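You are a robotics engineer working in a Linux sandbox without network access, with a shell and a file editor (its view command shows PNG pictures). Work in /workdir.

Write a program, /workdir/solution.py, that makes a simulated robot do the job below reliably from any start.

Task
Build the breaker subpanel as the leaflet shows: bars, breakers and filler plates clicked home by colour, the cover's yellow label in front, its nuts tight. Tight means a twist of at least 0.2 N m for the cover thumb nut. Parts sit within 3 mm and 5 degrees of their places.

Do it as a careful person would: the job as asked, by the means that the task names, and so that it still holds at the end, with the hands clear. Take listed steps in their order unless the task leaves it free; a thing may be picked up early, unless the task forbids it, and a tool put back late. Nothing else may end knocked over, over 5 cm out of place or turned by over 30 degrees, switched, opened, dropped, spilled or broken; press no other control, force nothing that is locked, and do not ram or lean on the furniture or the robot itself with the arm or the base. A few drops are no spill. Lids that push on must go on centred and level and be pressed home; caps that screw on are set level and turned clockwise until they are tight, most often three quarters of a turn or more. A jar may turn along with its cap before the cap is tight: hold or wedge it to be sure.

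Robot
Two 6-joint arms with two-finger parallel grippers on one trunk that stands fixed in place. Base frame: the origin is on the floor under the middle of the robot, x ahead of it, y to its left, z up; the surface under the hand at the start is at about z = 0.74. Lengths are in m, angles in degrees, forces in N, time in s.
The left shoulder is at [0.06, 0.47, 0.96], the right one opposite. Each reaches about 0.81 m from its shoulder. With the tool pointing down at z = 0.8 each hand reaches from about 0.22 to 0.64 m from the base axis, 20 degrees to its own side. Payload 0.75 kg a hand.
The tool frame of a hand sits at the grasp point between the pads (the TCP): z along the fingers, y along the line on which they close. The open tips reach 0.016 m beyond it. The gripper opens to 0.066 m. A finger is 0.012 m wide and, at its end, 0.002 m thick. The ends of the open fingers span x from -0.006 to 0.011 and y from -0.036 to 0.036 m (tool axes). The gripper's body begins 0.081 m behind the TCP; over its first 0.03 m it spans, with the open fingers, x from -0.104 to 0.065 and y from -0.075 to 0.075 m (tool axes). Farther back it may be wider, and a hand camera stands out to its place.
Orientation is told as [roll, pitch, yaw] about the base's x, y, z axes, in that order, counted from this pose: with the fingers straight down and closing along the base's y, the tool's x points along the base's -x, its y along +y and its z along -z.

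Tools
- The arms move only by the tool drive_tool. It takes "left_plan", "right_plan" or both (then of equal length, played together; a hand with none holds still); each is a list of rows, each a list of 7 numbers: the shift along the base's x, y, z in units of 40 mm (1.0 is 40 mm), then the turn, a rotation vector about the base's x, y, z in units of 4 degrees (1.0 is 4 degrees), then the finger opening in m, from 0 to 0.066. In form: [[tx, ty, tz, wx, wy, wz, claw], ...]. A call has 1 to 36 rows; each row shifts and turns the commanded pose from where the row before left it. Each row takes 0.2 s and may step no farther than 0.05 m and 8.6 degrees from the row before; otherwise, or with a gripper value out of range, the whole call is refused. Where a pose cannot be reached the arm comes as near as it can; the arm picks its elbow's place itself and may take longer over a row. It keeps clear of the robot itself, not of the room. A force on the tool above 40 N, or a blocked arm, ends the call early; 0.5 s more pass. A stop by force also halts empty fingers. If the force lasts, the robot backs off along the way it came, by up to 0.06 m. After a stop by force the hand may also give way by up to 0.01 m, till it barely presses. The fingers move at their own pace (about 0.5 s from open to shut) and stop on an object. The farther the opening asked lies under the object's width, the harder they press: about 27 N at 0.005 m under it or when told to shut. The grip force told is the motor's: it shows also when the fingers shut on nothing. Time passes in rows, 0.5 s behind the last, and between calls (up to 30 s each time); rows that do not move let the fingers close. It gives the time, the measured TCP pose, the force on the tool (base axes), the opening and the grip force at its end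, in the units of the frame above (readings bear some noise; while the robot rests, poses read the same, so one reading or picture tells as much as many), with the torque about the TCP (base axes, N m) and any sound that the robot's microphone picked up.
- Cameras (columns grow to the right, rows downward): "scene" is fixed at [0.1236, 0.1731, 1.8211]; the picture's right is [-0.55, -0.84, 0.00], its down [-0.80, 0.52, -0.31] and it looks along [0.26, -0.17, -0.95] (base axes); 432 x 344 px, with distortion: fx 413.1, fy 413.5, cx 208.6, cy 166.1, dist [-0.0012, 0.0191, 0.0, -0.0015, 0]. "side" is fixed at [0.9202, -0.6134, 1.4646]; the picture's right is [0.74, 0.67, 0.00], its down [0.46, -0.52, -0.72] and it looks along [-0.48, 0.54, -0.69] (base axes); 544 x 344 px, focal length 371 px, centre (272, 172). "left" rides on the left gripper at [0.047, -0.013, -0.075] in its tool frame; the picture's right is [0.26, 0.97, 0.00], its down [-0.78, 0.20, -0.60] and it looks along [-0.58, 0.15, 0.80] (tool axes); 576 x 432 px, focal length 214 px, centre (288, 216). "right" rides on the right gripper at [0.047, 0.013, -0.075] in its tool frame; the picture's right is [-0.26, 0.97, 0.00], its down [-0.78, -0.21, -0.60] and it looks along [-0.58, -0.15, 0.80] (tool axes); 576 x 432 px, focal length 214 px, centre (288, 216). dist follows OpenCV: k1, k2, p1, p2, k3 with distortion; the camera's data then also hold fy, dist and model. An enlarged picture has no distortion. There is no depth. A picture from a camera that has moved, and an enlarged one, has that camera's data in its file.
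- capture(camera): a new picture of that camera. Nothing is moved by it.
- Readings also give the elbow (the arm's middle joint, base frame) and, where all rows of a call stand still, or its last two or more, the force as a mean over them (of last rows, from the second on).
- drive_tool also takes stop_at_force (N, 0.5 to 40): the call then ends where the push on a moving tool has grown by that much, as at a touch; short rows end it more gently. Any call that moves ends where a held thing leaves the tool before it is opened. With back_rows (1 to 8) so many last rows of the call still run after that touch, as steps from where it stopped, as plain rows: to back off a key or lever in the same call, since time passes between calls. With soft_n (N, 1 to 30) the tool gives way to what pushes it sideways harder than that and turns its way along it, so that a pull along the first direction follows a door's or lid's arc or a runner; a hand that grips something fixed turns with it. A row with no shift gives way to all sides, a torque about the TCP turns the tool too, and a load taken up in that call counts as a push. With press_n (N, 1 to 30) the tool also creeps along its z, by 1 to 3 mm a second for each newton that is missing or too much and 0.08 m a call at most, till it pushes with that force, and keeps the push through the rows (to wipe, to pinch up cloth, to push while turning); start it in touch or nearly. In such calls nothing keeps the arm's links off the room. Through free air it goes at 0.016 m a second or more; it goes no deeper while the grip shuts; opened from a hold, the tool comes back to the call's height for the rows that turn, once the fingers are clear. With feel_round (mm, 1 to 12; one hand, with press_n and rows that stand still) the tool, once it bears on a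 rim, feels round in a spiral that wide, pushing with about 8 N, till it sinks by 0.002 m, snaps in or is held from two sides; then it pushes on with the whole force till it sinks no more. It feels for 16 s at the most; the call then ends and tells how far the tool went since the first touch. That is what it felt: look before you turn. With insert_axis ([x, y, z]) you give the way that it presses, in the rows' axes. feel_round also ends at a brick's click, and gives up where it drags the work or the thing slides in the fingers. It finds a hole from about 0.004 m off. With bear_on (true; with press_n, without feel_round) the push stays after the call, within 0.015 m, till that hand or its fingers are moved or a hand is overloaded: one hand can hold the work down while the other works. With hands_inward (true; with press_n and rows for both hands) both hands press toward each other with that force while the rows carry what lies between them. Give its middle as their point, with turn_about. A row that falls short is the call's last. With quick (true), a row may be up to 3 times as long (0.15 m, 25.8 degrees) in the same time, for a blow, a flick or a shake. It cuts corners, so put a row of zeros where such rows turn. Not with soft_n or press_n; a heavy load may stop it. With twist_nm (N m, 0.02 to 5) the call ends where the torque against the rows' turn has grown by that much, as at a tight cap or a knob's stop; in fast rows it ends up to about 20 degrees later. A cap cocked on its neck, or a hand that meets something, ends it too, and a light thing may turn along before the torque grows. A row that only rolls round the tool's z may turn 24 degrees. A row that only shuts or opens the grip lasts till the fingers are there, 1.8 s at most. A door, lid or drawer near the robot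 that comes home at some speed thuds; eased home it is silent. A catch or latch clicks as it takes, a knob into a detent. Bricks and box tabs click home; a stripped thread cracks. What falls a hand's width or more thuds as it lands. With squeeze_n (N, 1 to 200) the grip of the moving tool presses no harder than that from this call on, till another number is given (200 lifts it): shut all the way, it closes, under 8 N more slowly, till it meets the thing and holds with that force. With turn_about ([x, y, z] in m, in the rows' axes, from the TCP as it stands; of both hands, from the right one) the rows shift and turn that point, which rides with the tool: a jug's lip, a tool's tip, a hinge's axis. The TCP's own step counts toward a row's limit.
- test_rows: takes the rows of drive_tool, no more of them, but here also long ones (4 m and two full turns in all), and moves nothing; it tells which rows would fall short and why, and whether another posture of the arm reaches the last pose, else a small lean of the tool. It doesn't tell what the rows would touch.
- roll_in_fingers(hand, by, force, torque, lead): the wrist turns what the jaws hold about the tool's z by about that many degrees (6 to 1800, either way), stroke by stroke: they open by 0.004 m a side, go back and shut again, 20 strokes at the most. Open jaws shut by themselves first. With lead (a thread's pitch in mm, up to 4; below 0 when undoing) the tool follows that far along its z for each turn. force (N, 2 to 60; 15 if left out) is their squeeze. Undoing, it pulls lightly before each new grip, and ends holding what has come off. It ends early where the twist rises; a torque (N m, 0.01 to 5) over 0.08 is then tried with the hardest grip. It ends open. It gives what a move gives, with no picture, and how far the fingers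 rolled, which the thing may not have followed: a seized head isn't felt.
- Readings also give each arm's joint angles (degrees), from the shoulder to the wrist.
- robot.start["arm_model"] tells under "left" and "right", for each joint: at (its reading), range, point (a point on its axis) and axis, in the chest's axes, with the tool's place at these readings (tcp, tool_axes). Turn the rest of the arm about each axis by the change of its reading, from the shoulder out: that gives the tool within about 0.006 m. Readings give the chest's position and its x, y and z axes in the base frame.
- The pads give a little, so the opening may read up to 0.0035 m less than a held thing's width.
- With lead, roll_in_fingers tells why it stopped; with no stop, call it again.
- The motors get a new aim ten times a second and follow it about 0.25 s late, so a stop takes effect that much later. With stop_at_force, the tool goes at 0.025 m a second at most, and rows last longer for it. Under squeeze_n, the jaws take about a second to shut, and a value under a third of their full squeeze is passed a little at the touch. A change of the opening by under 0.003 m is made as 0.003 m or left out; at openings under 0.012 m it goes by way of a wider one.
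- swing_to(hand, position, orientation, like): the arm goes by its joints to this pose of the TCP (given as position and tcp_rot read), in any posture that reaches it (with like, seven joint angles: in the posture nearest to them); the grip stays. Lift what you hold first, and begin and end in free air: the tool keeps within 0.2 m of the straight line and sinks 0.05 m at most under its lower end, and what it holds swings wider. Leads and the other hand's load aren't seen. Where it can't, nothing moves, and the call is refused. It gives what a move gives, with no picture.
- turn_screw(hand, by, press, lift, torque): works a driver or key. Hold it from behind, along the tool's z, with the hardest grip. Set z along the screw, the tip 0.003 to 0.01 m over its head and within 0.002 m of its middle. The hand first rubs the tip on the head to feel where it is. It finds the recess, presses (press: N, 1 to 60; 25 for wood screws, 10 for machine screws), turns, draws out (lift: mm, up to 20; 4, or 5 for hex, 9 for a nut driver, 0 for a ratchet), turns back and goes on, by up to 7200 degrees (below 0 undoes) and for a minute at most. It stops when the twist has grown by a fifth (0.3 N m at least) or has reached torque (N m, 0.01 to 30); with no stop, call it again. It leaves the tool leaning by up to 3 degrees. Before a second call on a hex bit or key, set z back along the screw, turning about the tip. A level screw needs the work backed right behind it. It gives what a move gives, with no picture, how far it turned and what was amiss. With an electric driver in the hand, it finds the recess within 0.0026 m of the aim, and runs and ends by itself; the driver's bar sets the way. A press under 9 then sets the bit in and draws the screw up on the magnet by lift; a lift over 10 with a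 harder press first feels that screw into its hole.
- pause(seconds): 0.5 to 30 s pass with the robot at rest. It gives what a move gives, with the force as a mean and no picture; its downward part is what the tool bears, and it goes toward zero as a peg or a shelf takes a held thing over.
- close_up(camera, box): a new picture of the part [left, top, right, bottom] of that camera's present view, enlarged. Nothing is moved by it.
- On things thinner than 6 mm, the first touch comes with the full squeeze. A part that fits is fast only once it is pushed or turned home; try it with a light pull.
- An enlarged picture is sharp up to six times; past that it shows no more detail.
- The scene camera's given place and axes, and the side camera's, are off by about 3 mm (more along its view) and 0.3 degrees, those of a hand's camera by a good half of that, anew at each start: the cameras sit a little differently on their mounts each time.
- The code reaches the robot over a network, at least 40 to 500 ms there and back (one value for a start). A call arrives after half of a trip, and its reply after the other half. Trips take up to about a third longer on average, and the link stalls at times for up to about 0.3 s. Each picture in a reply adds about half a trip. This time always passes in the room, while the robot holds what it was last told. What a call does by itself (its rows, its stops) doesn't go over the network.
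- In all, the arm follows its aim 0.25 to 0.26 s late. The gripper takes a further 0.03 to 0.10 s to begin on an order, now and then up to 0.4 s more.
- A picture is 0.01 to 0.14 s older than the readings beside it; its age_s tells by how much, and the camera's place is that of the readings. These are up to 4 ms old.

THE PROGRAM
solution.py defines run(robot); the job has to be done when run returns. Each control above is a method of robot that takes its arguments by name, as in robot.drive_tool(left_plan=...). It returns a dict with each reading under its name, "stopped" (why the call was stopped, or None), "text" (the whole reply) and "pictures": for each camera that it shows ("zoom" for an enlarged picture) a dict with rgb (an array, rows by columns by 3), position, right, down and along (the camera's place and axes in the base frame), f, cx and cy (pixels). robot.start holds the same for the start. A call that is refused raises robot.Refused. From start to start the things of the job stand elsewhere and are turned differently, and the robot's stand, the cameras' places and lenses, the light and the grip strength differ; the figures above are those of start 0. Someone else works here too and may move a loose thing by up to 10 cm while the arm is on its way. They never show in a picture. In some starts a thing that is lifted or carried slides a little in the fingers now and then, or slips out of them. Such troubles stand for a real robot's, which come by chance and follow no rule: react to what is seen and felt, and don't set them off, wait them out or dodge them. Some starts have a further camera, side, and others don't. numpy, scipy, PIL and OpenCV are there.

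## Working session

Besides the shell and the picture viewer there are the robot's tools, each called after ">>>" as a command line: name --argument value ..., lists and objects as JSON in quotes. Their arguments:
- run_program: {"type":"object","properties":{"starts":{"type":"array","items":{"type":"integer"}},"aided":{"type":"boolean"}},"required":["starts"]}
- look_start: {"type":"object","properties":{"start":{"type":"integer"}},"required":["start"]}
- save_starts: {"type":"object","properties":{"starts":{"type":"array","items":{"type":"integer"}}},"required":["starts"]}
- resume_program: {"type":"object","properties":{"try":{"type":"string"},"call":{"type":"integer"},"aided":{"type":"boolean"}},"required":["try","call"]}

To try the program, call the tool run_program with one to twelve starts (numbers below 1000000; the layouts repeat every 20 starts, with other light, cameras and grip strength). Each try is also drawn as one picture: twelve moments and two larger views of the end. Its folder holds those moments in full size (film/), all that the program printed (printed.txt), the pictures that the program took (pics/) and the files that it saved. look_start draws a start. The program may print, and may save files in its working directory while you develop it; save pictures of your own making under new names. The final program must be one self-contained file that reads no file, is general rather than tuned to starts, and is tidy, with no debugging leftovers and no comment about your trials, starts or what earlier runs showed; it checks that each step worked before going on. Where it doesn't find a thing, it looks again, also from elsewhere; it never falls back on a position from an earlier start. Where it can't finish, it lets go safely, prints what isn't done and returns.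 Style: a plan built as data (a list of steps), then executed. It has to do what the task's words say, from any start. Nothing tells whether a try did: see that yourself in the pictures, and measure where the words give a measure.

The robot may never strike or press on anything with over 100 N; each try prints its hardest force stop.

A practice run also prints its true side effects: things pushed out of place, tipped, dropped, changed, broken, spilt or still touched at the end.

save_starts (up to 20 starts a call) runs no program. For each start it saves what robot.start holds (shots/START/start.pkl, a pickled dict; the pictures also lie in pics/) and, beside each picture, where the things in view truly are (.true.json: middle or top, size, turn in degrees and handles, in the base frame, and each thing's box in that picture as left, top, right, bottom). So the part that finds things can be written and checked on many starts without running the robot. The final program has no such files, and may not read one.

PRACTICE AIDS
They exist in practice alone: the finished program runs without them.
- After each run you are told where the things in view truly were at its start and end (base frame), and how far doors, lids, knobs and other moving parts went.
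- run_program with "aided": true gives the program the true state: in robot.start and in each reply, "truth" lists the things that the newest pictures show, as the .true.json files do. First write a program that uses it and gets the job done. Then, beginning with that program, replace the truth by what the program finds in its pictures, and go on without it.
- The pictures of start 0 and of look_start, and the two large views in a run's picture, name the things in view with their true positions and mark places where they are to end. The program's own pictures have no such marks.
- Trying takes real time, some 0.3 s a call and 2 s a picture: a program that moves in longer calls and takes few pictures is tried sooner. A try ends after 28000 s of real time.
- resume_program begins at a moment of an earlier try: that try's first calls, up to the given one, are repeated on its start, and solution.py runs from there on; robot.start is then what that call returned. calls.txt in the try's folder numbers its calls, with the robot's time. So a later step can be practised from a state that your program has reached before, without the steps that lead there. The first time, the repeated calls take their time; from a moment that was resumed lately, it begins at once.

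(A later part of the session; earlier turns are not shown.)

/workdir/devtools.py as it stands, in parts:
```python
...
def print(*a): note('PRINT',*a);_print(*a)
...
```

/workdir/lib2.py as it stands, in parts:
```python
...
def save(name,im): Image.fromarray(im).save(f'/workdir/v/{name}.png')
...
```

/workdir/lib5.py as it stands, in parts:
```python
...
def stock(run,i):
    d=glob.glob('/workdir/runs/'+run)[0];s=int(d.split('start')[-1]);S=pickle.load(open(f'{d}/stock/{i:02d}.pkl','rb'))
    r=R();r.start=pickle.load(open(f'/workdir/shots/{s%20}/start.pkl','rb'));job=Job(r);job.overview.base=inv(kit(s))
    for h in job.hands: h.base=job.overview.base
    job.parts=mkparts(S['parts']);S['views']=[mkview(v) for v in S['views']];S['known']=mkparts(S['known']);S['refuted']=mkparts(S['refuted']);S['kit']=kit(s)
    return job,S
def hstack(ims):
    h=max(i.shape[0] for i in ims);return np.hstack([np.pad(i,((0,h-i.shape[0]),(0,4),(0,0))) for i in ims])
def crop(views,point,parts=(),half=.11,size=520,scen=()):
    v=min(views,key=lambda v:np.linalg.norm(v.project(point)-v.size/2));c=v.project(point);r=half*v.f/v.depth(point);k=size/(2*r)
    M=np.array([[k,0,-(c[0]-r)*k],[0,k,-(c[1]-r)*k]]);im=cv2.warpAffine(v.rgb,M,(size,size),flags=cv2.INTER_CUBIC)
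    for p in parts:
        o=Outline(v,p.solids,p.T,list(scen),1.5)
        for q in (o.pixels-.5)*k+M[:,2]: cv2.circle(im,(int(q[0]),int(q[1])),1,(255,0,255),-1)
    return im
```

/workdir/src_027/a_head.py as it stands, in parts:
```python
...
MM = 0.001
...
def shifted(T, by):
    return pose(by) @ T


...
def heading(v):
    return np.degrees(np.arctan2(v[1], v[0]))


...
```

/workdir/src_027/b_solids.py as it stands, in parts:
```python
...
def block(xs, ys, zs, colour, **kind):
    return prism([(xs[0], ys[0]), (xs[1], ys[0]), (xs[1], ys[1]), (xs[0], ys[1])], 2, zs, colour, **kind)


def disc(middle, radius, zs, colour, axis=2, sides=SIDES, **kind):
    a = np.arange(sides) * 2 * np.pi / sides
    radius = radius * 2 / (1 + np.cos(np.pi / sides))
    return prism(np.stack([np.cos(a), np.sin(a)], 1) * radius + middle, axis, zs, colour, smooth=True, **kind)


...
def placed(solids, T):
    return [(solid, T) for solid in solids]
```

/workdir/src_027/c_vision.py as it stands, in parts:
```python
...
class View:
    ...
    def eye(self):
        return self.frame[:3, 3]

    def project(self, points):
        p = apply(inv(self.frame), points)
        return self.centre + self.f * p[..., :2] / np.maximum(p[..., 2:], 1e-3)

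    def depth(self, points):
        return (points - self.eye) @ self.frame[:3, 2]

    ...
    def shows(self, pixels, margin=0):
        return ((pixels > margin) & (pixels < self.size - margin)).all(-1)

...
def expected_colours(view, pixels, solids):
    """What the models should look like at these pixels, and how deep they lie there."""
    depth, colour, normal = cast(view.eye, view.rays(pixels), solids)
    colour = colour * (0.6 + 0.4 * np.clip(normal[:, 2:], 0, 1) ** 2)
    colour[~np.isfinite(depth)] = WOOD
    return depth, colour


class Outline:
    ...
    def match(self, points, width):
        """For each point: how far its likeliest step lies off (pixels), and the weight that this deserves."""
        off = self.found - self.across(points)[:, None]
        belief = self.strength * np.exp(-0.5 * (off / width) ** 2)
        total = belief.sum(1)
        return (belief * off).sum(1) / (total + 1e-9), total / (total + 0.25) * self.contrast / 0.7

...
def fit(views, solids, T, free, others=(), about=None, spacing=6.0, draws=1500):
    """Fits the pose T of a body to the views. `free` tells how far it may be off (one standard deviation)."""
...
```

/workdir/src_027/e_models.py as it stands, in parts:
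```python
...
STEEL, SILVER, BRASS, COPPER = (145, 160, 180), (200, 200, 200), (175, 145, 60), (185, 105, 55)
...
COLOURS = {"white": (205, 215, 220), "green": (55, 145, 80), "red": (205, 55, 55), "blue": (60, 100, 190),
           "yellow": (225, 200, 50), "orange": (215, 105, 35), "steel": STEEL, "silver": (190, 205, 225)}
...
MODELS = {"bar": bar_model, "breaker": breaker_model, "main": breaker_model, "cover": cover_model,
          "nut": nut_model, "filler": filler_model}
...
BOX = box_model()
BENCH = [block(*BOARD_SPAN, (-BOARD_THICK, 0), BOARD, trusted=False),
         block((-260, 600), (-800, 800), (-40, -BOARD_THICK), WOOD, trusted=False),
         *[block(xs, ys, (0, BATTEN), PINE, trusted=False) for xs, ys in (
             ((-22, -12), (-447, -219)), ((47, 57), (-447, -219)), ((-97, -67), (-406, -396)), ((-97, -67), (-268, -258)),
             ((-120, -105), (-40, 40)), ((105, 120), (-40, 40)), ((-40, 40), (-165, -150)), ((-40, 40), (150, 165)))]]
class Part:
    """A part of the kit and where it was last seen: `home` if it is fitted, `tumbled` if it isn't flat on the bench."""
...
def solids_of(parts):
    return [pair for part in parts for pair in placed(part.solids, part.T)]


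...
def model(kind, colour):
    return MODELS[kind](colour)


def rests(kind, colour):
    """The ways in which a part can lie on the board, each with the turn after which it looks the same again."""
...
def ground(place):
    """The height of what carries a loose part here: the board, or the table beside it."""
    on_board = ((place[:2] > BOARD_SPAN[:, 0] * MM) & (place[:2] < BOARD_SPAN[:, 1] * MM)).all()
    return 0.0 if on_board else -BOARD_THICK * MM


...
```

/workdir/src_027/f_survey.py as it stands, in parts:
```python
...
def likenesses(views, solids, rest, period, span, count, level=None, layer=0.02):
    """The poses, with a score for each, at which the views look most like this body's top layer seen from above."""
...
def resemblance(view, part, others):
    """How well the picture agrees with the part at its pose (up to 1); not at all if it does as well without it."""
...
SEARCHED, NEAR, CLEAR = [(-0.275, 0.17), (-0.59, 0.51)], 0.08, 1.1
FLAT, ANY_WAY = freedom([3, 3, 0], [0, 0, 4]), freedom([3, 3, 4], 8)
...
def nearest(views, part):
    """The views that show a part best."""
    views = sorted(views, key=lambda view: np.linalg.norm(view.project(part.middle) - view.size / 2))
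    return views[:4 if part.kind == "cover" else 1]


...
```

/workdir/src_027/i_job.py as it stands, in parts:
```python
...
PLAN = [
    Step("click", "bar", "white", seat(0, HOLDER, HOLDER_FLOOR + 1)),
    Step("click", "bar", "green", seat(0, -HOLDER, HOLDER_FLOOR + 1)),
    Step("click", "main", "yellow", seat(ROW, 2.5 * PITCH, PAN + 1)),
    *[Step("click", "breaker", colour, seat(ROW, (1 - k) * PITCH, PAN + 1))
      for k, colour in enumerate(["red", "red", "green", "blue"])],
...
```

```bash
cd /workdir; cat lib5.py; cat t33.py; echo ------; cat t34.py; echo -----; cat dev6.py; cat lg.sh
```

```text
import sys,glob,pickle,time
exec(open('/workdir/t20.py').read().split("if __name__")[0])
from PIL import Image
_s=open('/workdir/lib2.py').read();exec(_s[_s.index('def draw'):_s.index('OFF=')])
def mkview(p):
    F=p['frame'];return View(dict(rgb=p['rgb'],f=p['f'],cx=p['centre'][0],cy=p['centre'][1],position=F[:3,3],right=F[:3,0],down=F[:3,1],along=F[:3,2]))
def mkparts(ps):
    out=[]
    for k,c,T,h in ps: p=Part(k,c,T);p.home=h;out.append(p)
    return out
def stock(run,i):
    d=glob.glob('/workdir/runs/'+run)[0];s=int(d.split('start')[-1]);S=pickle.load(open(f'{d}/stock/{i:02d}.pkl','rb'))
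    r=R();r.start=pickle.load(open(f'/workdir/shots/{s%20}/start.pkl','rb'));job=Job(r);job.overview.base=inv(kit(s))
    for h in job.hands: h.base=job.overview.base
    job.parts=mkparts(S['parts']);S['views']=[mkview(v) for v in S['views']];S['known']=mkparts(S['known']);S['refuted']=mkparts(S['refuted']);S['kit']=kit(s)
    return job,S
def hstack(ims):
    h=max(i.shape[0] for i in ims);return np.hstack([np.pad(i,((0,h-i.shape[0]),(0,4),(0,0))) for i in ims])
def crop(views,point,parts=(),half=.11,size=520,scen=()):
    v=min(views,key=lambda v:np.linalg.norm(v.project(point)-v.size/2));c=v.project(point);r=half*v.f/v.depth(point);k=size/(2*r)
    M=np.array([[k,0,-(c[0]-r)*k],[0,k,-(c[1]-r)*k]]);im=cv2.warpAffine(v.rgb,M,(size,size),flags=cv2.INTER_CUBIC)
    for p in parts:
        o=Outline(v,p.solids,p.T,list(scen),1.5)
        for q in (o.pixels-.5)*k+M[:,2]: cv2.circle(im,(int(q[0]),int(q[1])),1,(255,0,255),-1)
    return im
exec(open('/workdir/lib5.py').read());note=print
KIT=[(s.kind,s.colour) for s in PLAN if s.action!='tighten']
def test(run,i,places=None,half=.11):
    job,S=stock(run,i);t=time.time()
    prev=mkparts(pickle.load(open(glob.glob('/workdir/runs/'+run)[0]+'/stock/%02d.pkl'%max(i-1,0),'rb'))['parts'])
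    places=[(p.kind,p.middle) for p in S['refuted'][-1:]] if places is None else places
    new=survey(S['views'],KIT,S['known'],[],places,job.overview.base)
    print(run,i,'missing',len(S['missing']),S['missing'][:3],'found',len(new),'%.0f s'%(time.time()-t))
    for p in new[-3:]:
        tt=min(S['truth'],key=lambda t:np.linalg.norm(t['centre']-S['kit'][:3,3]-p.middle)) if S['truth'] else None
        print('  ',p,p.tumbled,p.middle/MM,'tilt %.0f'%degrees_apart(p.T[:3,2],Z),*((tt['name'],(tt['centre']-S['kit'][:3,3])/MM,tt['tilt']) if tt else ()))
    return crop(S['views'],places[0][1]*[1,1,0]+Z*.03 if places else new[-1].middle,new,half=half,scen=solids_of(S['known']))
if __name__=='__main__':
    ims=[test('024*start102',2),test('024*start101',int(sys.argv[1]),half=.05),test('024*start110',0)]
    Image.fromarray(hstack(ims)).save('v/m.png')
------
exec(open('/workdir/t33.py').read().split("if __name__")[0])
import os
for d in sorted(glob.glob('/workdir/runs/024*'))[int(sys.argv[1])::2]:
    run=os.path.basename(d);job,S=stock(run,0);t=time.time()
    new=survey(S['views'],KIT,[],[],[],job.overview.base)
    err=[min((np.linalg.norm(t['centre']-S['kit'][:3,3]-p.middle),t['name']) for t in S['truth']) for p in new if p.kind in('breaker','main','bar')] if S['truth'] else [(0,'')]
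    cols={'red':'twenty','blue':'fifteen','green':'thirty'}
    bad=[str(p) for p,e in zip([p for p in new if p.kind in('breaker','main','bar')],err) if p.kind=='breaker' and cols[p.colour] not in e[1]]
    print(run,len(new),lacking(KIT,new),'maxerr %.1f'%(max(err)[0]/MM),bad,'%.0f s'%(time.time()-t))
-----
_run=run
def run(robot):
    t0=time.process_time()
    try: _run(Spy(robot))
    except Exception: print(traceback.format_exc())
    note('END cpu %.0f'%(time.process_time()-t0))
#!/bin/bash
# lg.sh RUN pattern before after [nth]
f=$(ls -d runs/$1)/log.txt
grep -v "look share\|short\|^press [0-9]* .*\]  *$" $f | sed 's/the commanded pose.*//; s/array//g; s/heard.stopped//; s/  */ /g' > /tmp/lg.txt
n=$(grep -n "$2" /tmp/lg.txt | sed -n "${5:-1}p" | cut -d: -f1)
sed -n "$((n>$3?n-$3:1)),$((n+$4))p" /tmp/lg.txt | cut -c1-${W:-190}
```

```bash
cd /workdir; cat > t41.py <<'E'
exec(open('/workdir/lib5.py').read());note=print
KIT=[(s.kind,s.colour) for s in PLAN if s.action!='tighten']
job,S=stock('027*205',0)
views=S['views']
scen=placed(BOX+BENCH,np.eye(4))
for rest,period in rests('bar','white'):
    for score,T in likenesses(views,model('bar','white'),rest,period,SEARCHED,6):
        p=Part('bar','white',T);p.T=shifted(p.T,Z*ground(p.middle));m0=p.middle
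        f=fit(nearest(views,p),p.solids,p.T,FLAT,scen,p.middle,4,400);p.T=f.T
        print('UL'[not p.upright],'%.2f'%score,(m0/MM).round(),(p.middle/MM).round(),'yaw %.0f'%heading(p.T[:3,0]),'share %.2f like %.2f'%(f.share,resemblance(nearest(views,p)[0],p,scen)))
print([(str(p),p.upright,(p.middle/MM).round()) for p in job.parts if p.kind=='bar'])
E
python3 t41.py; grep -i "bar" runs/027_start205/printed.txt | head -20; ls runs/027_start205
```

```text
U 0.63 [-187.0   94.0    9.0] [-186.0   98.0    9.0] yaw 138 share 0.53 like 0.81
U 0.62 [ 15.0 100.0   9.0] [ 15.0 102.0   9.0] yaw 1 share 0.21 like 0.00
U 0.62 [ -73.0 -326.0    9.0] [ -78.0 -326.0    9.0] yaw 90 share 0.27 like 0.09
U 0.59 [-21.0 100.0   9.0] [-21.0 102.0   9.0] yaw -1 share 0.19 like 0.00
U 0.59 [-109.0 -324.0    9.0] [-104.0 -324.0    9.0] yaw 90 share 0.32 like 0.36
U 0.55 [ -59.0 -464.0    9.0] [ -58.0 -464.0    9.0] yaw 0 share 0.29 like 0.59
L 0.73 [-187.0   98.0    6.0] [-187.0   98.0    6.0] yaw -42 share 0.63 like 0.70
L 0.64 [-187.0   88.0    6.0] [-182.0   95.0    6.0] yaw 138 share 0.60 like 0.60
L 0.63 [-109.0 -320.0    6.0] [-101.0 -321.0    6.0] yaw 90 share 0.53 like 0.15
L 0.61 [ -71.0 -324.0    6.0] [ -80.0 -322.0    6.0] yaw -90 share 0.46 like -0.00
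L 0.58 [-91.0  34.0   6.0] [-93.0  34.0   6.0] yaw -90 share 1.00 like -0.00
L 0.58 [115.0  46.0   6.0] [115.0  46.0   6.0] yaw 90 share 0.00 like 0.00
[('green bar', np.False_, array([-157.0,  -36.0,    6.0])), ('white bar', np.True_, array([-187.0,   98.0,    9.0]))]
white bar: the fingers have missed it
white bar: it is not where it was
white bar: the fingers have missed it
white bar: the fingers have missed it
white bar: the fingers have missed it
white bar: the fingers have missed it
white bar: the fingers have missed it
Not done: click the white bar
Not done: click the green bar
calls.txt
film
film.png
kept
log.txt
pics
printed.txt
solution.py
stock
```

```bash
cd /workdir; cat > t42.py <<'E'
exec(open('/workdir/lib5.py').read());note=print
scen=placed(BOX+BENCH,np.eye(4))
def render(v,point,parts,half=.07,size=380):
    c=v.project(point);r=half*v.f/v.depth(point)
    g=np.stack(np.meshgrid(np.linspace(c[0]-r,c[0]+r,size),np.linspace(c[1]-r,c[1]+r,size)),-1)
    d,col=expected_colours(v,g.reshape(-1,2),scen+solids_of(parts))
    return col.reshape(size,size,3).astype(np.uint8)
rows=[]
for run in sys.argv[1:]:
    job,S=stock(run,0);views=S['views'];row=[]
    for colour in ('white','green'):
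        p=[p for p in job.parts if p.kind=='bar' and p.colour==colour][0]
        if '205' in run and colour=='white':
            T=[T for s,T in likenesses(views,model('bar','white'),*rests('bar','white')[1],SEARCHED,6)][0];p=Part('bar','white',T)
        v=nearest(views,p)[0]
        row+=[crop([v],p.middle,half=.07,size=380),render(v,p.middle,[p])]
    rows.append(hstack(row))
Image.fromarray(np.vstack(rows)).save('v/m.png')
E
python3 t42.py '027*205' '027*207' '027*219' '027*209'
```

```text
(no output)
```

View /workdir/v/m.png

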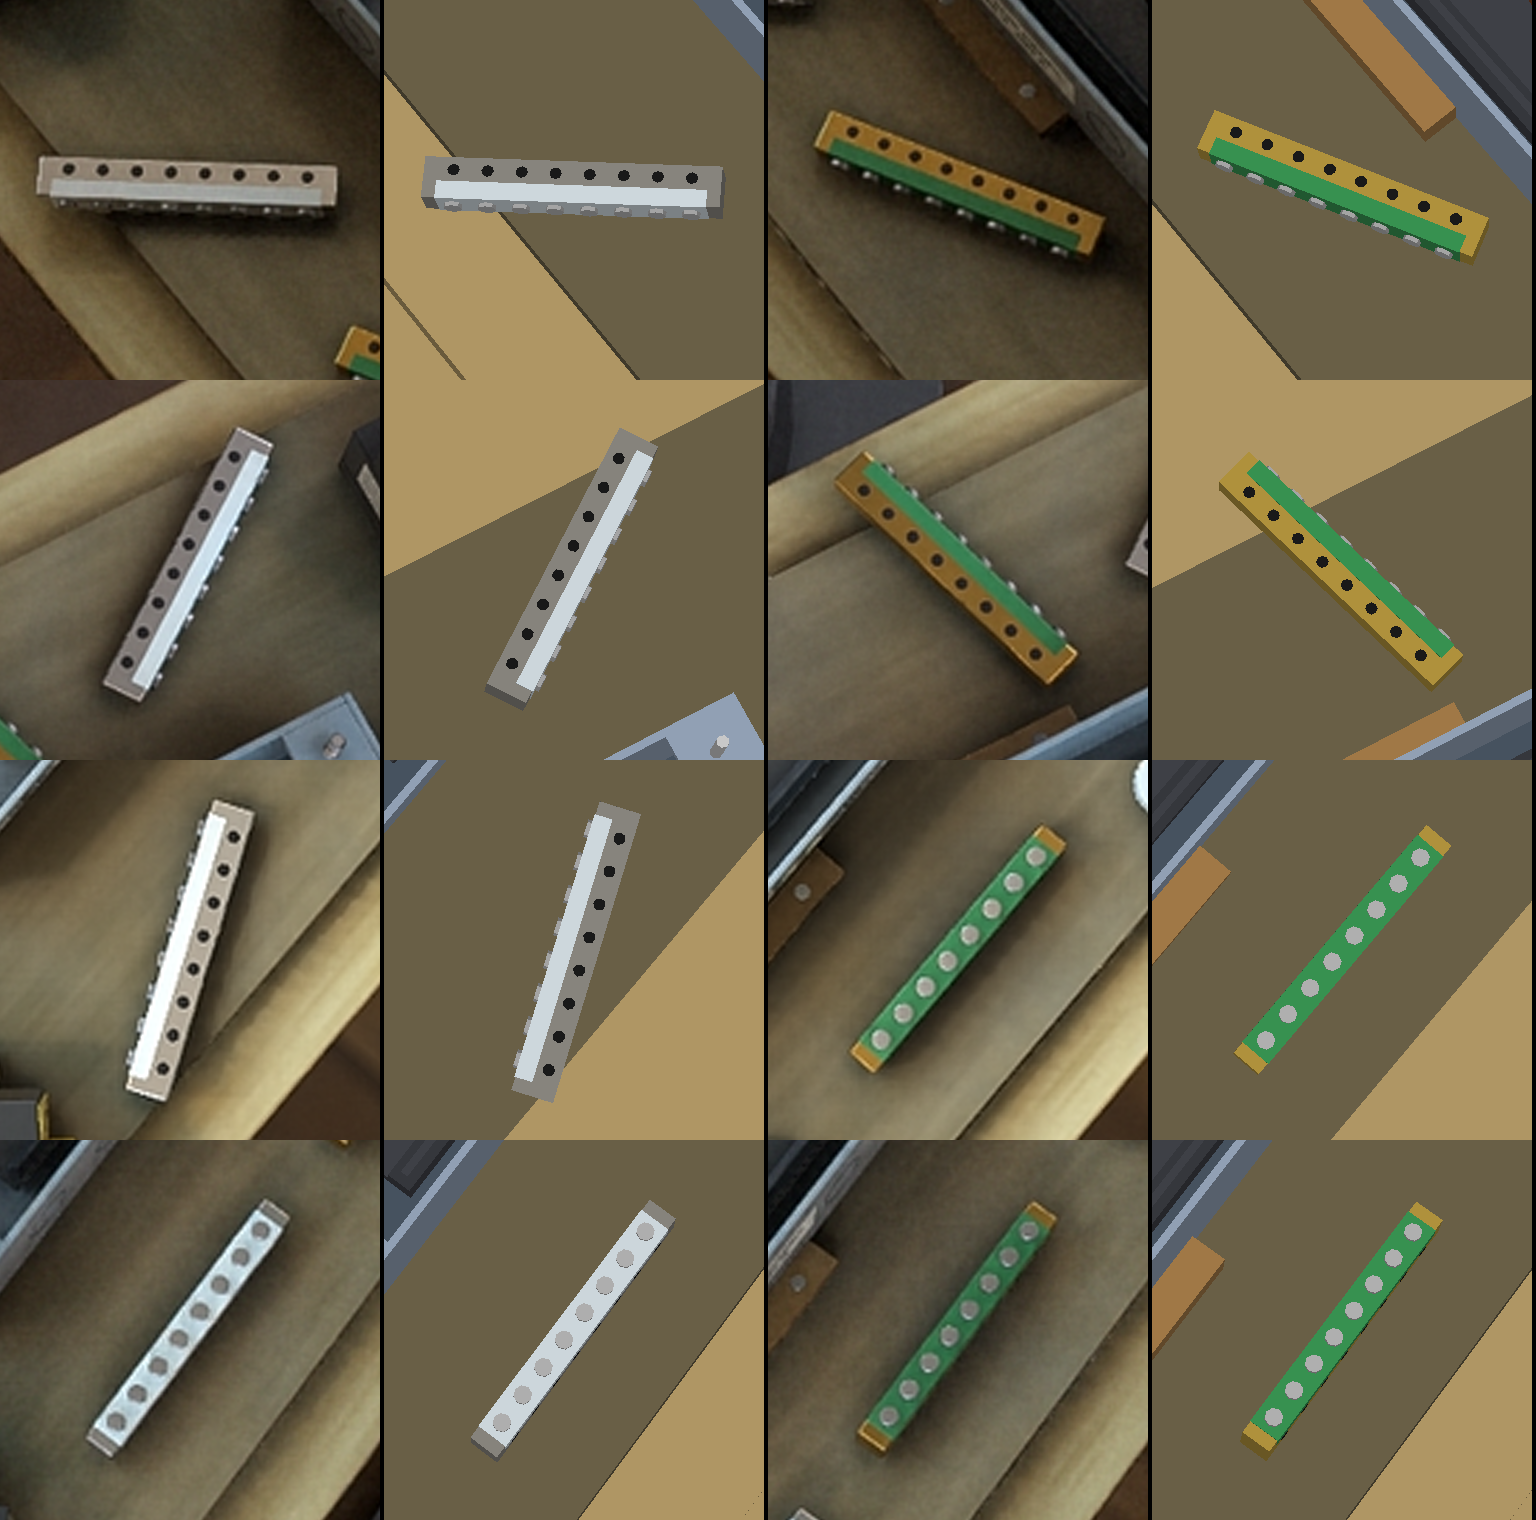

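```bash
cd /workdir; cat > t43.py <<'E'
exec(open('/workdir/lib5.py').read());note=print
import os
scen0=placed(BOX+BENCH,np.eye(4))
LY={'white':(1,5,7,15,19),'green':(5,6,7,12)}
def cases():
    out=[]
    for d in sorted(glob.glob('/workdir/runs/02[467]*')):
        run=os.path.basename(d)
        if not os.path.exists(d+'/stock/00.pkl'): continue
        job,S=stock(run,0);s=int(run.split('start')[-1])
        for colour in ('white','green'):
            p=[p for p in job.parts if p.kind=='bar' and p.colour==colour]
            if p: out.append((run,colour,s%20 in LY[colour],p[0].middle,nearest(S['views'],p[0])+[v for v in S['views'] if v.shows(v.project(p[0].middle),-60)]))
    return out
def test(C,verbose=True):
    res=[]
    for run,colour,lying,m,views in C:
        best=[]
        for rest,period in rests('bar',colour):
            b=(0,0,0)
            for score,T in likenesses(views,model('bar',colour),rest,period,[(m[0]-.02,m[0]+.02),(m[1]-.02,m[1]+.02)],3):
                p=Part('bar',colour,T)
                f=fit(nearest(views,p),p.solids,p.T,FLAT,scen0,p.middle,4,400);p.T=f.T
                l=resemblance(nearest(views,p)[0],p,scen0)
                b=max(b,(l+f.share/2,l,f.share))
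            best.append(b)
        t,w=best[lying],best[not lying]
        res.append((colour,lying,t[0],w[0]))
        if verbose and (lying or t[0]-w[0]<.25 or t[0]<1.15): print(run,colour,'UL'[lying],'true %.2f (%.2f %.2f)'%t,'wrong %.2f (%.2f %.2f)'%w)
    for colour in ('white','green'):
        for lying in (0,1):
            r=np.array([x[2:] for x in res if x[0]==colour and x[1]==lying])
            if len(r): print(colour,'UL'[lying],len(r),'true min %.2f mean %.2f'%(r[:,0].min(),r[:,0].mean()),'wrong max %.2f'%r[:,1].max(),'margin min %.2f mean %.2f'%((r[:,0]-r[:,1]).min(),(r[:,0]-r[:,1]).mean()))
if __name__=='__main__': test(cases())
E
time python3 t43.py
```

```text
024_start101 white L true 1.29 (0.83 0.92) wrong 0.89 (0.68 0.42)
024_start105 white L true 1.01 (0.71 0.58) wrong 0.95 (0.73 0.44)
024_start105 green L true 1.22 (0.82 0.79) wrong 0.68 (0.48 0.41)
024_start107 white L true 1.20 (0.78 0.84) wrong 0.83 (0.61 0.43)
024_start107 green L true 1.19 (0.85 0.68) wrong 0.74 (0.57 0.33)
024_start112 green L true 1.20 (0.87 0.66) wrong 0.76 (0.58 0.37)
024_start113 white U true 0.83 (0.54 0.57) wrong 1.28 (0.84 0.88)
024_start115 white L true 1.21 (0.78 0.86) wrong 0.82 (0.59 0.45)
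024_start119 white L true 1.30 (0.85 0.90) wrong 0.97 (0.65 0.64)
026_start121 white L true 1.25 (0.84 0.82) wrong 0.79 (0.53 0.52)
026_start125 white L true 1.21 (0.86 0.70) wrong 1.07 (0.81 0.51)
026_start125 green L true 1.33 (0.88 0.90) wrong 0.75 (0.51 0.48)
026_start126 green L true 1.23 (0.89 0.68) wrong 0.78 (0.64 0.26)
026_start128 white U true 1.16 (0.85 0.63) wrong 0.95 (0.78 0.34)
026_start129 white U true 1.09 (0.83 0.52) wrong 0.98 (0.81 0.33)
026_start129 green U true 1.14 (0.86 0.56) wrong 0.64 (0.54 0.20)
026_start135 white L true 1.31 (0.86 0.92) wrong 0.95 (0.74 0.41)
026_start138 white U true 0.82 (0.61 0.41) wrong 1.24 (0.85 0.77)
027_start201 white L true 1.31 (0.87 0.87) wrong 0.92 (0.59 0.67)
027_start205 white L true 1.01 (0.70 0.63) wrong 1.08 (0.81 0.54)
027_start205 green L true 1.26 (0.83 0.85) wrong 0.67 (0.46 0.43)
027_start206 green L true 1.21 (0.84 0.73) wrong 0.72 (0.58 0.28)
027_start207 white L true 1.27 (0.86 0.81) wrong 0.84 (0.57 0.55)
027_start207 green L true 1.23 (0.87 0.71) wrong 0.71 (0.56 0.30)
027_start212 green L true 1.20 (0.88 0.65) wrong 0.76 (0.58 0.37)
027_start214 white U true 1.23 (0.81 0.84) wrong 0.99 (0.77 0.44)
027_start215 white L true 1.25 (0.85 0.80) wrong 0.86 (0.59 0.54)
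027_start219 white L true 1.25 (0.82 0.85) wrong 0.80 (0.53 0.53)
white U 23 true min 0.82 mean 1.24 wrong max 1.28 margin min -0.45 mean 0.26
white L 13 true min 1.01 mean 1.22 wrong max 1.08 margin min -0.06 mean 0.32
green U 27 true min 1.14 mean 1.26 wrong max 0.73 margin min 0.50 mean 0.63
green L 9 true min 1.19 mean 1.23 wrong max 0.78 margin min 0.44 mean 0.50
real	0m44.841s
user	0m43.871s
sys	0m0.510s
```

```bash
cd /workdir; ./lg.sh '027*205' 'HOP' 0 70
```

```text
HOP white bar U cost 14 left w 12.3 lean 20 20 [-186.7 98.4 0.0] [ 0.0 121.0 26.0] t 6.4
 [pic 0 t 45]
 [pic 1 t 49]
 [pic 2 t 55]
 [pic 3 t 60]
sight white bar share 0.34 n 76 like 0.73 [-0.7 -0.3 0.9] [ 0.2 -0.4 -0.4]
land [-0.7 0.8 -1.3]
gripped 15.0 expected 12.3
PRINT white bar: the fingers have missed it
follow 0.80 [0.1 0.1 0.0] [-0.0 -0.0 0.0]
stock: searched [] found [] have 20
[stock 1 t 74]

HOP white bar U cost 14 left w 12.3 lean 25 25 [-189.6 92.8 0.9] [ 0.0 121.0 26.0] t 73.8
 [pic 4 t 89]
sight white bar share 0.41 n 47 like 0.32 [-4.6 -1.0 -0.1] [-0.1 0.1 0.1]
PRINT white bar: it is not where it was
follow 0.80 [0.0 0.0 0.0] [-0.0 -0.0 -0.0]
 accept white bar T 0.97 [-192.8 89.8 19.8] tilt 10
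stock: searched [('bar', 'white')] found [('white bar', 'T', ([-192.8, 89.8, 19.8]))] have 20
[stock 2 t 101]

HOP white bar T cost 12 left w 12.3 lean 21 30 [-194.2 90.3 11.0] [ 0.0 121.0 26.0] t 101.3
 [pic 5 t 129]
sight white bar share 0.61 n 87 like 0.76 [ 2.0 2.9 11.6] [ 6.9 -1.7 -3.3]
 [pic 6 t 131]
sight white bar share 0.40 n 105 like 0.57 [ 3.6 -5.0 -3.9] [-2.8 -2.3 0.8]
land [-1.3 -0.1 -2.5]
land [ 0.1 1.5 -0.5]
gripped 0.0 expected 12.3
PRINT white bar: the fingers have missed it
follow 0.80 [-0.0 0.0 0.0] [-0.0 0.0 0.0]
stock: searched [] found [] have 20
[stock 3 t 148]

HOP white bar T cost 15 left w 12.3 lean 12 20 [-190.8 85.1 18.7] [ 0.0 121.0 26.0] t 147.6
 [pic 7 t 158]
sight white bar share 0.54 n 72 like 0.55 [ 5.7 -0.4 7.3] [ 2.7 3.3 -1.6]
 [pic 8 t 160]
sight white bar share 0.41 n 104 like 0.60 [ 0.9 0.5 -4.8] [ 0.2 -2.1 0.2]
land [1.0 1.0 0.7]
gripped 0.0 expected 12.3
PRINT white bar: the fingers have missed it
follow 0.80 [ 0.0 -0.0 0.0] [-0.0 -0.0 -0.0]
stock: searched [] found [] have 20
[stock 4 t 174]

HOP white bar T cost 15 left w 12.3 lean 19 30 [-190.8 84.3 21.2] [ 0.0 121.0 26.0] t 173.5
 [pic 9 t 184]
sight white bar share 0.56 n 75 like 0.64 [5.6 1.0 2.7] [ 1.8 0.5 -2.5]
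 [pic 10 t 186]
sight white bar share 0.43 n 107 like 0.60 [ 1.6 -1.3 -8.5] [-2.8 0.1 1.2]
land [-1.0 1.5 -2.1]
land [-0.7 2.4 1.1]
land [ 0.9 -1.8 -0.6]
gripped 0.0 expected 12.3
PRINT white bar: the fingers have missed it
follow 0.80 [0.0 0.0 0.0] [-0.0 -0.0 -0.0]
 accept white bar T 0.97 [-192.8 89.7 20.2] tilt 11
stock: searched [('bar', 'white')] found [('white bar', 'T', ([-192.8, 89.7, 20.2]))] have 20
[stock 5 t 204]

HOP white bar T cost 17 left w 12.3 lean 15 25 [-194.4 90.2 11.4] [ 0.0 121.0 26.0] t 204.5
 [pic 11 t 236]
sight white bar share 0.33 n 22 like 0.00 [ 2.1 -2.7 0.1] [ 0.0 -0.2 -2.0]
 [pic 12 t 238]
sight white bar share 0.52 n 46 like 0.73 [6.5 6.1 6.2] [-5.2 -4.7 -3.5]
land [ 1.5 -0.2 -0.1]
gripped 0.0 expected 12.3
PRINT white bar: the fingers have missed it
follow 0.80 [-0.0 0.0 0.0] [-0.0 -0.0 0.0]
```

```bash
cd /workdir; sed -i "s/LY={'white':(1,5,7,15,19)/LY={'white':(1,5,7,13,15,18,19)/" t43.py; cat > t44.py <<'E'
exec(open('/workdir/t43.py').read().split("if __name__")[0])
C=[c for c in cases() if c[1]=='white']
def mk(body,screw,hr,hz,top=None):
    def bar_model(colour):
        terminals = (np.arange(8) - 3.5) * 12.58
        return [block((-55, 55), (-6, 6), (0, 16), BRASS if colour == "green" else body),
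            block((-50, 50), (-6.25, 6.25), (9.5, 16.4), COLOURS[colour]),
            *[disc((x, 0), 3.3, (16.4, 18), screw, sides=8) for x in terminals],
            *[disc((x, hz), hr, (-6.1, 6.1), (25, 25, 25), axis=1, sides=8) for x in terminals]]
    MODELS['bar']=bar_model;model.cache_clear()
for a in eval(sys.argv[1]):
    mk(*a);print(a);test(C,False)
E
python3 t44.py "[((135,132,125),(175,175,175),2.2,5),((165,152,142),(175,175,175),2.2,5),((165,152,142),(150,147,145),2.2,5)]" > o1.txt & python3 t44.py "[((180,165,152),(150,147,145),2.2,5),((155,143,135),(150,147,145),2.0,5),((165,152,142),(160,157,155),2.0,5)]"; wait; cat o1.txt
```

```text
((180, 165, 152), (150, 147, 145), 2.2, 5)
white U 21 true min 1.12 mean 1.30 wrong max 1.00 margin min 0.31 mean 0.41
white L 15 true min 1.12 mean 1.26 wrong max 1.09 margin min 0.03 mean 0.36
((155, 143, 135), (150, 147, 145), 2.0, 5)
white U 21 true min 1.23 mean 1.31 wrong max 1.03 margin min 0.30 mean 0.38
white L 15 true min 1.08 mean 1.26 wrong max 1.09 margin min -0.00 mean 0.37
((165, 152, 142), (160, 157, 155), 2.0, 5)
white U 21 true min 1.24 mean 1.31 wrong max 1.04 margin min 0.30 mean 0.42
white L 15 true min 1.08 mean 1.26 wrong max 1.09 margin min -0.00 mean 0.37
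((135, 132, 125), (175, 175, 175), 2.2, 5)
white U 21 true min 1.09 mean 1.28 wrong max 1.05 margin min 0.12 mean 0.33
white L 15 true min 1.01 mean 1.23 wrong max 1.08 margin min -0.06 mean 0.33
((165, 152, 142), (175, 175, 175), 2.2, 5)
white U 21 true min 1.11 mean 1.29 wrong max 1.05 margin min 0.25 mean 0.39
white L 15 true min 1.07 mean 1.25 wrong max 1.09 margin min -0.01 mean 0.35
((165, 152, 142), (150, 147, 145), 2.2, 5)
white U 21 true min 1.12 mean 1.30 wrong max 1.01 margin min 0.30 mean 0.40
white L 15 true min 1.10 mean 1.26 wrong max 1.09 margin min 0.01 mean 0.36
```

```bash
cd /workdir; cat > st3.py <<'E'
import re,glob,sys,numpy as np,collections
D=collections.defaultdict(list)
for d in sorted(glob.glob('runs/'+sys.argv[1])):
    L=[l for l in open(d+'/log.txt') if l.startswith(('sight','gripped','HOP','PRINT','set ','RESULT','OVER','STROKE'))]
    hop=''
    for i,l in enumerate(L):
        if l.startswith('HOP'): hop=l.split()[3]
        m=re.match(r'sight (\w+) (\w+) share (\S+) n (\d+) like (\S+)',l)
        if m and i+1<len(L) and L[i+1].startswith('gripped') and not L[i-1].startswith('OVER'):
            ok=not (i+2<len(L) and 'missed' in L[i+2])
            D[(m[2] if m[2]!='bar' else m[1]+' bar',hop if hop in 'ULT' else '',ok)].append((float(m[3]),float(m[5]),d[5:]))
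for k in sorted(D):
    a=np.array([x[:2] for x in D[k]]);s=a.sum(1);o=np.argsort(s)
    print(k,len(a),'share',np.percentile(a[:,0],[0,5,50]).round(2),'like',np.percentile(a[:,1],[0,5,50]).round(2),'sum',np.percentile(s,[0,5,50]).round(2),[D[k][i] for i in o[:2]])
E
python3 st3.py '02[67]*'; cat devtools.py
```

```text
('breaker', 'L', True) 37 share [0.61 0.64 0.76] like [0.72 0.73 0.84] sum [1.38 1.47 1.58] [(0.65, 0.73, '026_start137'), (0.61, 0.82, '026_start138')]
('breaker', 'T', True) 5 share [0.67 0.67 0.7 ] like [0.78 0.79 0.87] sum [1.46 1.47 1.57] [(0.68, 0.78, '026_start131'), (0.67, 0.83, '026_start128')]
('breaker', 'U', False) 4 share [0.47 0.47 0.6 ] like [0.8  0.8  0.81] sum [1.28 1.28 1.42] [(0.47, 0.81, '026_start131'), (0.47, 0.82, '026_start131')]
('breaker', 'U', True) 339 share [0.51 0.61 0.77] like [0.75 0.82 0.88] sum [1.37 1.47 1.65] [(0.51, 0.86, '026_start134'), (0.57, 0.83, '026_start138')]
('cover', '', True) 19 share [0.8  0.8  0.85] like [0.76 0.77 0.87] sum [1.56 1.57 1.72] [(0.8, 0.76, '027_start201'), (0.8, 0.77, '027_start207')]
('filler', 'U', True) 34 share [0.6  0.61 0.72] like [0.81 0.85 0.88] sum [1.5 1.5 1.6] [(0.61, 0.89, '026_start137'), (0.61, 0.89, '027_start214')]
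('green bar', 'L', True) 5 share [0.52 0.54 0.67] like [0.84 0.85 0.9 ] sum [1.42 1.44 1.57] [(0.52, 0.9, '026_start126'), (0.61, 0.9, '027_start207')]
('green bar', 'U', True) 22 share [0.56 0.57 0.64] like [0.8  0.84 0.86] sum [1.37 1.4  1.49] [(0.57, 0.8, '027_start207'), (0.56, 0.84, '026_start121')]
('main', 'L', True) 18 share [0.55 0.61 0.68] like [0.83 0.84 0.86] sum [1.41 1.46 1.54] [(0.55, 0.86, '027_start210'), (0.62, 0.85, '026_start129')]
('main', 'U', True) 22 share [0.63 0.63 0.74] like [0.89 0.9  0.92] sum [1.54 1.54 1.64] [(0.65, 0.89, '026_start125'), (0.63, 0.91, '026_start128')]
('nut', 'U', True) 100 share [0.73 0.79 0.92] like [0.57 0.63 0.74] sum [1.33 1.45 1.67] [(0.74, 0.59, '027_start201'), (0.79, 0.62, '027_start201')]
('white bar', 'L', True) 13 share [0.76 0.77 0.88] like [0.68 0.69 0.81] sum [1.44 1.47 1.69] [(0.76, 0.68, '026_start138'), (0.77, 0.72, '026_start135')]
('white bar', 'T', False) 4 share [0.4  0.4  0.42] like [0.57 0.57 0.6 ] sum [0.97 0.98 1.02] [(0.4, 0.57, '027_start205'), (0.41, 0.6, '027_start205')]
('white bar', 'U', False) 2 share [0.29 0.29 0.32] like [0.7  0.7  0.72] sum [0.99 0.99 1.03] [(0.29, 0.7, '027_start205'), (0.34, 0.73, '027_start205')]
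('white bar', 'U', True) 22 share [0.77 0.77 0.9 ] like [0.73 0.76 0.84] sum [1.52 1.54 1.73] [(0.79, 0.73, '027_start219'), (0.78, 0.76, '026_start125')]


# ---- dev tools
import os,pickle,time,traceback
np.set_printoptions(precision=1,suppress=True,linewidth=220,floatmode='fixed')
cv2.setNumThreads(1)
_print=print
def note(*a):
    with open('log.txt','a') as f: _print(*a,file=f)
def print(*a): note('PRINT',*a);_print(*a)
def startno(): return int(os.getcwd().split('start')[-1])
KEPT=[]
def keep(view,hand,parts,part):
    if view is None:
        KEPT[-1]['fits']+=[(p.kind,p.colour,p.T) for p in parts]
    else:
        KEPT.append(dict(rgb=view.rgb,f=view.f,centre=view.centre,frame=view.frame,tool=hand.tool,side=hand.side,width=hand.width,error=hand.error.copy(),parts=[(p.kind,p.colour,p.T,p.home) for p in parts],fits=[]));note('   [pic %d t %.0f]'%(len(KEPT)-1,hand.reading['clock']))
    os.makedirs('kept',exist_ok=True);pickle.dump(KEPT[-1],open('kept/%03d.pkl'%(len(KEPT)-1),'wb'))
    if len(KEPT)>1: KEPT[-2]=None
OFF={0:(0,0),6:(0,0),12:(0,0),16:(0,0),4:(0,-.05),9:(0,-.05),14:(0,-.05),17:(0,-.05),18:(0,-.05),3:(.05,0),11:(.05,0),13:(.05,0),5:(.05,-.05),1:(.1,0),19:(.1,0),2:(.05,.05),7:(.05,.05),8:(0,.1),10:(0,.05),15:(.05,.1)}
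TRUTH=[]
class Spy:
    def __init__(s,r): s.r=r;s.start=r.start;s.Refused=r.Refused
    def __getattr__(s,n):
        def f(**k):
            a=getattr(s.r,n)(**k)
            if a.get('truth'): TRUTH[:]=a['truth']['things'] if isinstance(a['truth'],dict) else a['truth']
            return a
        return f
def truly(hand,part):
    if TRUTH:
        o=OFF[startno()%20];K=np.array([.49+o[0],.005+o[1],.752])
        t=min(TRUTH,key=lambda t:np.linalg.norm(t.get('centre',9)-K-part.middle))
        if np.linalg.norm(t['centre']-K-part.middle)<.04: note('      TRUE',t['name'],(t['centre']-K)/MM,'yaw',t['yaw'],'tilt',t['tilt'],'foot %.0f'%((t['foot_top_z'][0]-.752)/MM))

STOCKS=[]
def keep_stock(job,views,known,missing):
    os.makedirs('stock',exist_ok=True);r=job.overview.robot
    T=list(TRUTH);side=None
    if STOCKS and 'side' in r.start['pictures']: side=r.capture(camera='side')['pictures']['side']
    if STOCKS: r.capture(camera='scene');T=list(TRUTH)
    f=lambda ps:[(p.kind,p.colour,p.T,p.home) for p in ps]
    pickle.dump(dict(views=[dict(rgb=v.rgb,f=v.f,centre=v.centre,frame=v.frame) for v in views],side=side,base=job.overview.base,known=f(known),missing=missing,parts=f(job.parts),refuted=f(job.refuted),truth=T),open('stock/%02d.pkl'%len(STOCKS),'wb'))
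    note('[stock %d t %.0f]'%(len(STOCKS),job.hands[0].reading['clock']));STOCKS.append(1)
```

```bash
cd /workdir; cat > st4.py <<'E'
import re,glob,sys,numpy as np,collections
D=collections.defaultdict(list)
for d in sorted(glob.glob('runs/'+sys.argv[1])):
    L=[l for l in open(d+'/log.txt') if l.startswith(('sight','gripped','HOP','PRINT','set ','RESULT','OVER','STROKE','nut at','taker','carried','land'))]
    for i,l in enumerate(L):
        m=re.match(r'sight (\w+) (\w+) share (\S+) n (\d+) like (\S+)',l)
        if m and i+1<len(L):
            nx=L[i+1].split()[0]
            if nx=='PRINT': nx=L[i+1].split(':')[1].strip()
            if L[i-1].startswith('set '): nx='after set'
            D[(m[2],nx)].append((float(m[3]),float(m[5]),d[5:]))
for k in sorted(D):
    a=np.array([x[:2] for x in D[k]]);s=a.sum(1);o=np.argsort(s)
    print(k,len(a),'sum',np.percentile(s,[0,5,50,100]).round(2),[D[k][i] for i in o[:2]])
E
python3 st4.py '02[67]*'; ./lg.sh '027*214' 'missed it' 8 14
```

```text
('bar', 'RESULT') 45 sum [1.13 1.2  1.38 1.71] [(0.58, 0.55, '027_start202'), (0.54, 0.59, '027_start206')]
('bar', 'after set') 9 sum [1.42 1.45 1.69 1.77] [(0.59, 0.83, '027_start207'), (0.76, 0.73, '026_start121')]
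('bar', 'it is not where it was') 3 sum [0.03 0.05 0.2  0.73] [(0.03, 0.0, '027_start212'), (0.2, -0.0, '027_start208')]
('bar', 'it is not where it was; looking again') 2 sum [0.   0.   0.01 0.02] [(0.0, 0.0, '026_start138'), (0.02, 0.0, '026_start135')]
('bar', 'land') 68 sum [0.97 1.04 1.6  1.8 ] [(0.4, 0.57, '027_start205'), (0.29, 0.7, '027_start205')]
('bar', 'sight') 4 sum [0.33 0.44 1.14 1.37] [(0.33, 0.0, '027_start205'), (0.54, 0.55, '027_start205')]
('bar', 'taker') 13 sum [1.43 1.44 1.57 1.79] [(0.67, 0.76, '026_start125'), (0.66, 0.79, '027_start207')]
('breaker', 'RESULT') 221 sum [1.35 1.44 1.61 1.81] [(0.57, 0.78, '026_start126'), (0.59, 0.77, '027_start207')]
('breaker', 'after set') 71 sum [1.34 1.42 1.6  1.78] [(0.49, 0.85, '027_start214'), (0.48, 0.9, '026_start131')]
('breaker', 'it is not where it was; looking again') 1 sum [0.02 0.02 0.02 0.02] [(0.02, 0.0, '026_start134')]
('breaker', 'land') 388 sum [1.28 1.47 1.64 1.84] [(0.47, 0.81, '026_start131'), (0.47, 0.82, '026_start131')]
('breaker', 'sight') 6 sum [1.44 1.45 1.58 1.65] [(0.59, 0.85, '026_start128'), (0.64, 0.85, '026_start128')]
('cover', 'RESULT') 32 sum [1.59 1.6  1.73 1.82] [(0.74, 0.85, '027_start215'), (0.73, 0.87, '027_start202')]
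('cover', 'after set') 16 sum [1.5  1.54 1.66 1.72] [(0.75, 0.75, '027_start215'), (0.78, 0.77, '026_start135')]
('cover', 'land') 35 sum [1.44 1.46 1.68 1.78] [(0.72, 0.72, '027_start219'), (0.75, 0.7, '027_start201')]
('cover', 'sight') 16 sum [1.53 1.54 1.62 1.71] [(0.77, 0.76, '026_start135'), (0.72, 0.82, '027_start207')]
('filler', 'RESULT') 30 sum [1.41 1.43 1.52 1.68] [(0.58, 0.83, '027_start219'), (0.61, 0.82, '026_start135')]
('filler', 'after set') 3 sum [1.55 1.56 1.64 1.71] [(0.68, 0.87, '027_start208'), (0.76, 0.88, '027_start215')]
('filler', 'land') 34 sum [1.5  1.5  1.6  1.78] [(0.61, 0.89, '026_start137'), (0.61, 0.89, '027_start214')]
('main', 'RESULT') 23 sum [1.52 1.52 1.57 1.83] [(0.66, 0.86, '026_start134'), (0.65, 0.87, '027_start209')]
('main', 'after set') 8 sum [1.52 1.53 1.64 1.74] [(0.65, 0.87, '027_start214'), (0.67, 0.88, '026_start129')]
('main', 'land') 40 sum [1.41 1.48 1.6  1.82] [(0.55, 0.86, '027_start210'), (0.62, 0.85, '026_start129')]
('nut', 'RESULT') 60 sum [0.96 1.11 1.52 1.71] [(0.48, 0.48, '027_start201'), (0.59, 0.38, '027_start201')]
('nut', 'after set') 24 sum [0.7  1.4  1.7  1.78] [(0.23, 0.47, '026_start134'), (0.89, 0.51, '027_start215')]
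('nut', 'it does not sit level on its stud; looking again') 1 sum [0.66 0.66 0.66 0.66] [(0.28, 0.38, '026_start134')]
('nut', 'it is not where it was') 3 sum [0.   0.01 0.05 0.08] [(0.0, -0.0, '027_start209'), (0.0, 0.05, '027_start210')]
('nut', 'it is not where it was; looking again') 6 sum [0.04 0.04 0.38 0.73] [(0.0, 0.04, '026_start129'), (0.0, 0.06, '026_start125')]
('nut', 'land') 100 sum [1.33 1.45 1.67 1.8 ] [(0.74, 0.59, '027_start201'), (0.79, 0.62, '027_start201')]
('nut', 'nut') 96 sum [1.04 1.16 1.46 1.74] [(0.56, 0.48, '027_start202'), (0.56, 0.49, '027_start201')]
sight green breaker share 0.72 n 97 like 0.88 [ 0.2 0.6 -0.3] [ 0.0 -0.0 -0.1]

HOP green breaker U cost 13 right w 12 lean 30 30 [-144.8 160.6 -0.3] [ 43.0 -26.2 12.0] t 378.1
 [pic 30 t 430]
sight green breaker share 0.77 n 119 like 0.80 [ 0.3 0.6 -0.5] [0.0 0.0 0.1]
land [-0.4 0.4 1.9]
land [ 0.1 0.0 -0.3]
gripped 24.0 expected 12
PRINT green breaker: the fingers have missed it
follow 0.80 [0.6 0.3 0.0] [-0.0 -0.0 0.1]
stock: searched [] found [] have 20
[stock 1 t 418]

HOP green breaker U cost 14 right w 12 lean 35 35 [-144.6 160.2 -0.7] [ 43.0 -26.2 12.0] t 450.2
 [pic 31 t 470]
sight green breaker share 0.76 n 119 like 0.80 [0.4 0.4 0.1] [-0.1 -0.0 0.3]
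land [-0.1 0.1 -0.5]
gripped 12.4 expected 12
 [pic 32 t 482]
in hand share 0.69 0.68 n 103 [-2.4 -0.1 -0.6] [-0.0 0.6 0.6] at [ 41.0 -31.2 71.6] tilt 1 w 12.0
land [ 0.4 0.7 -0.3]
lowered [0.2 0.8 0.9] [-0.0 -0.1 0.3]
 snap None []
```

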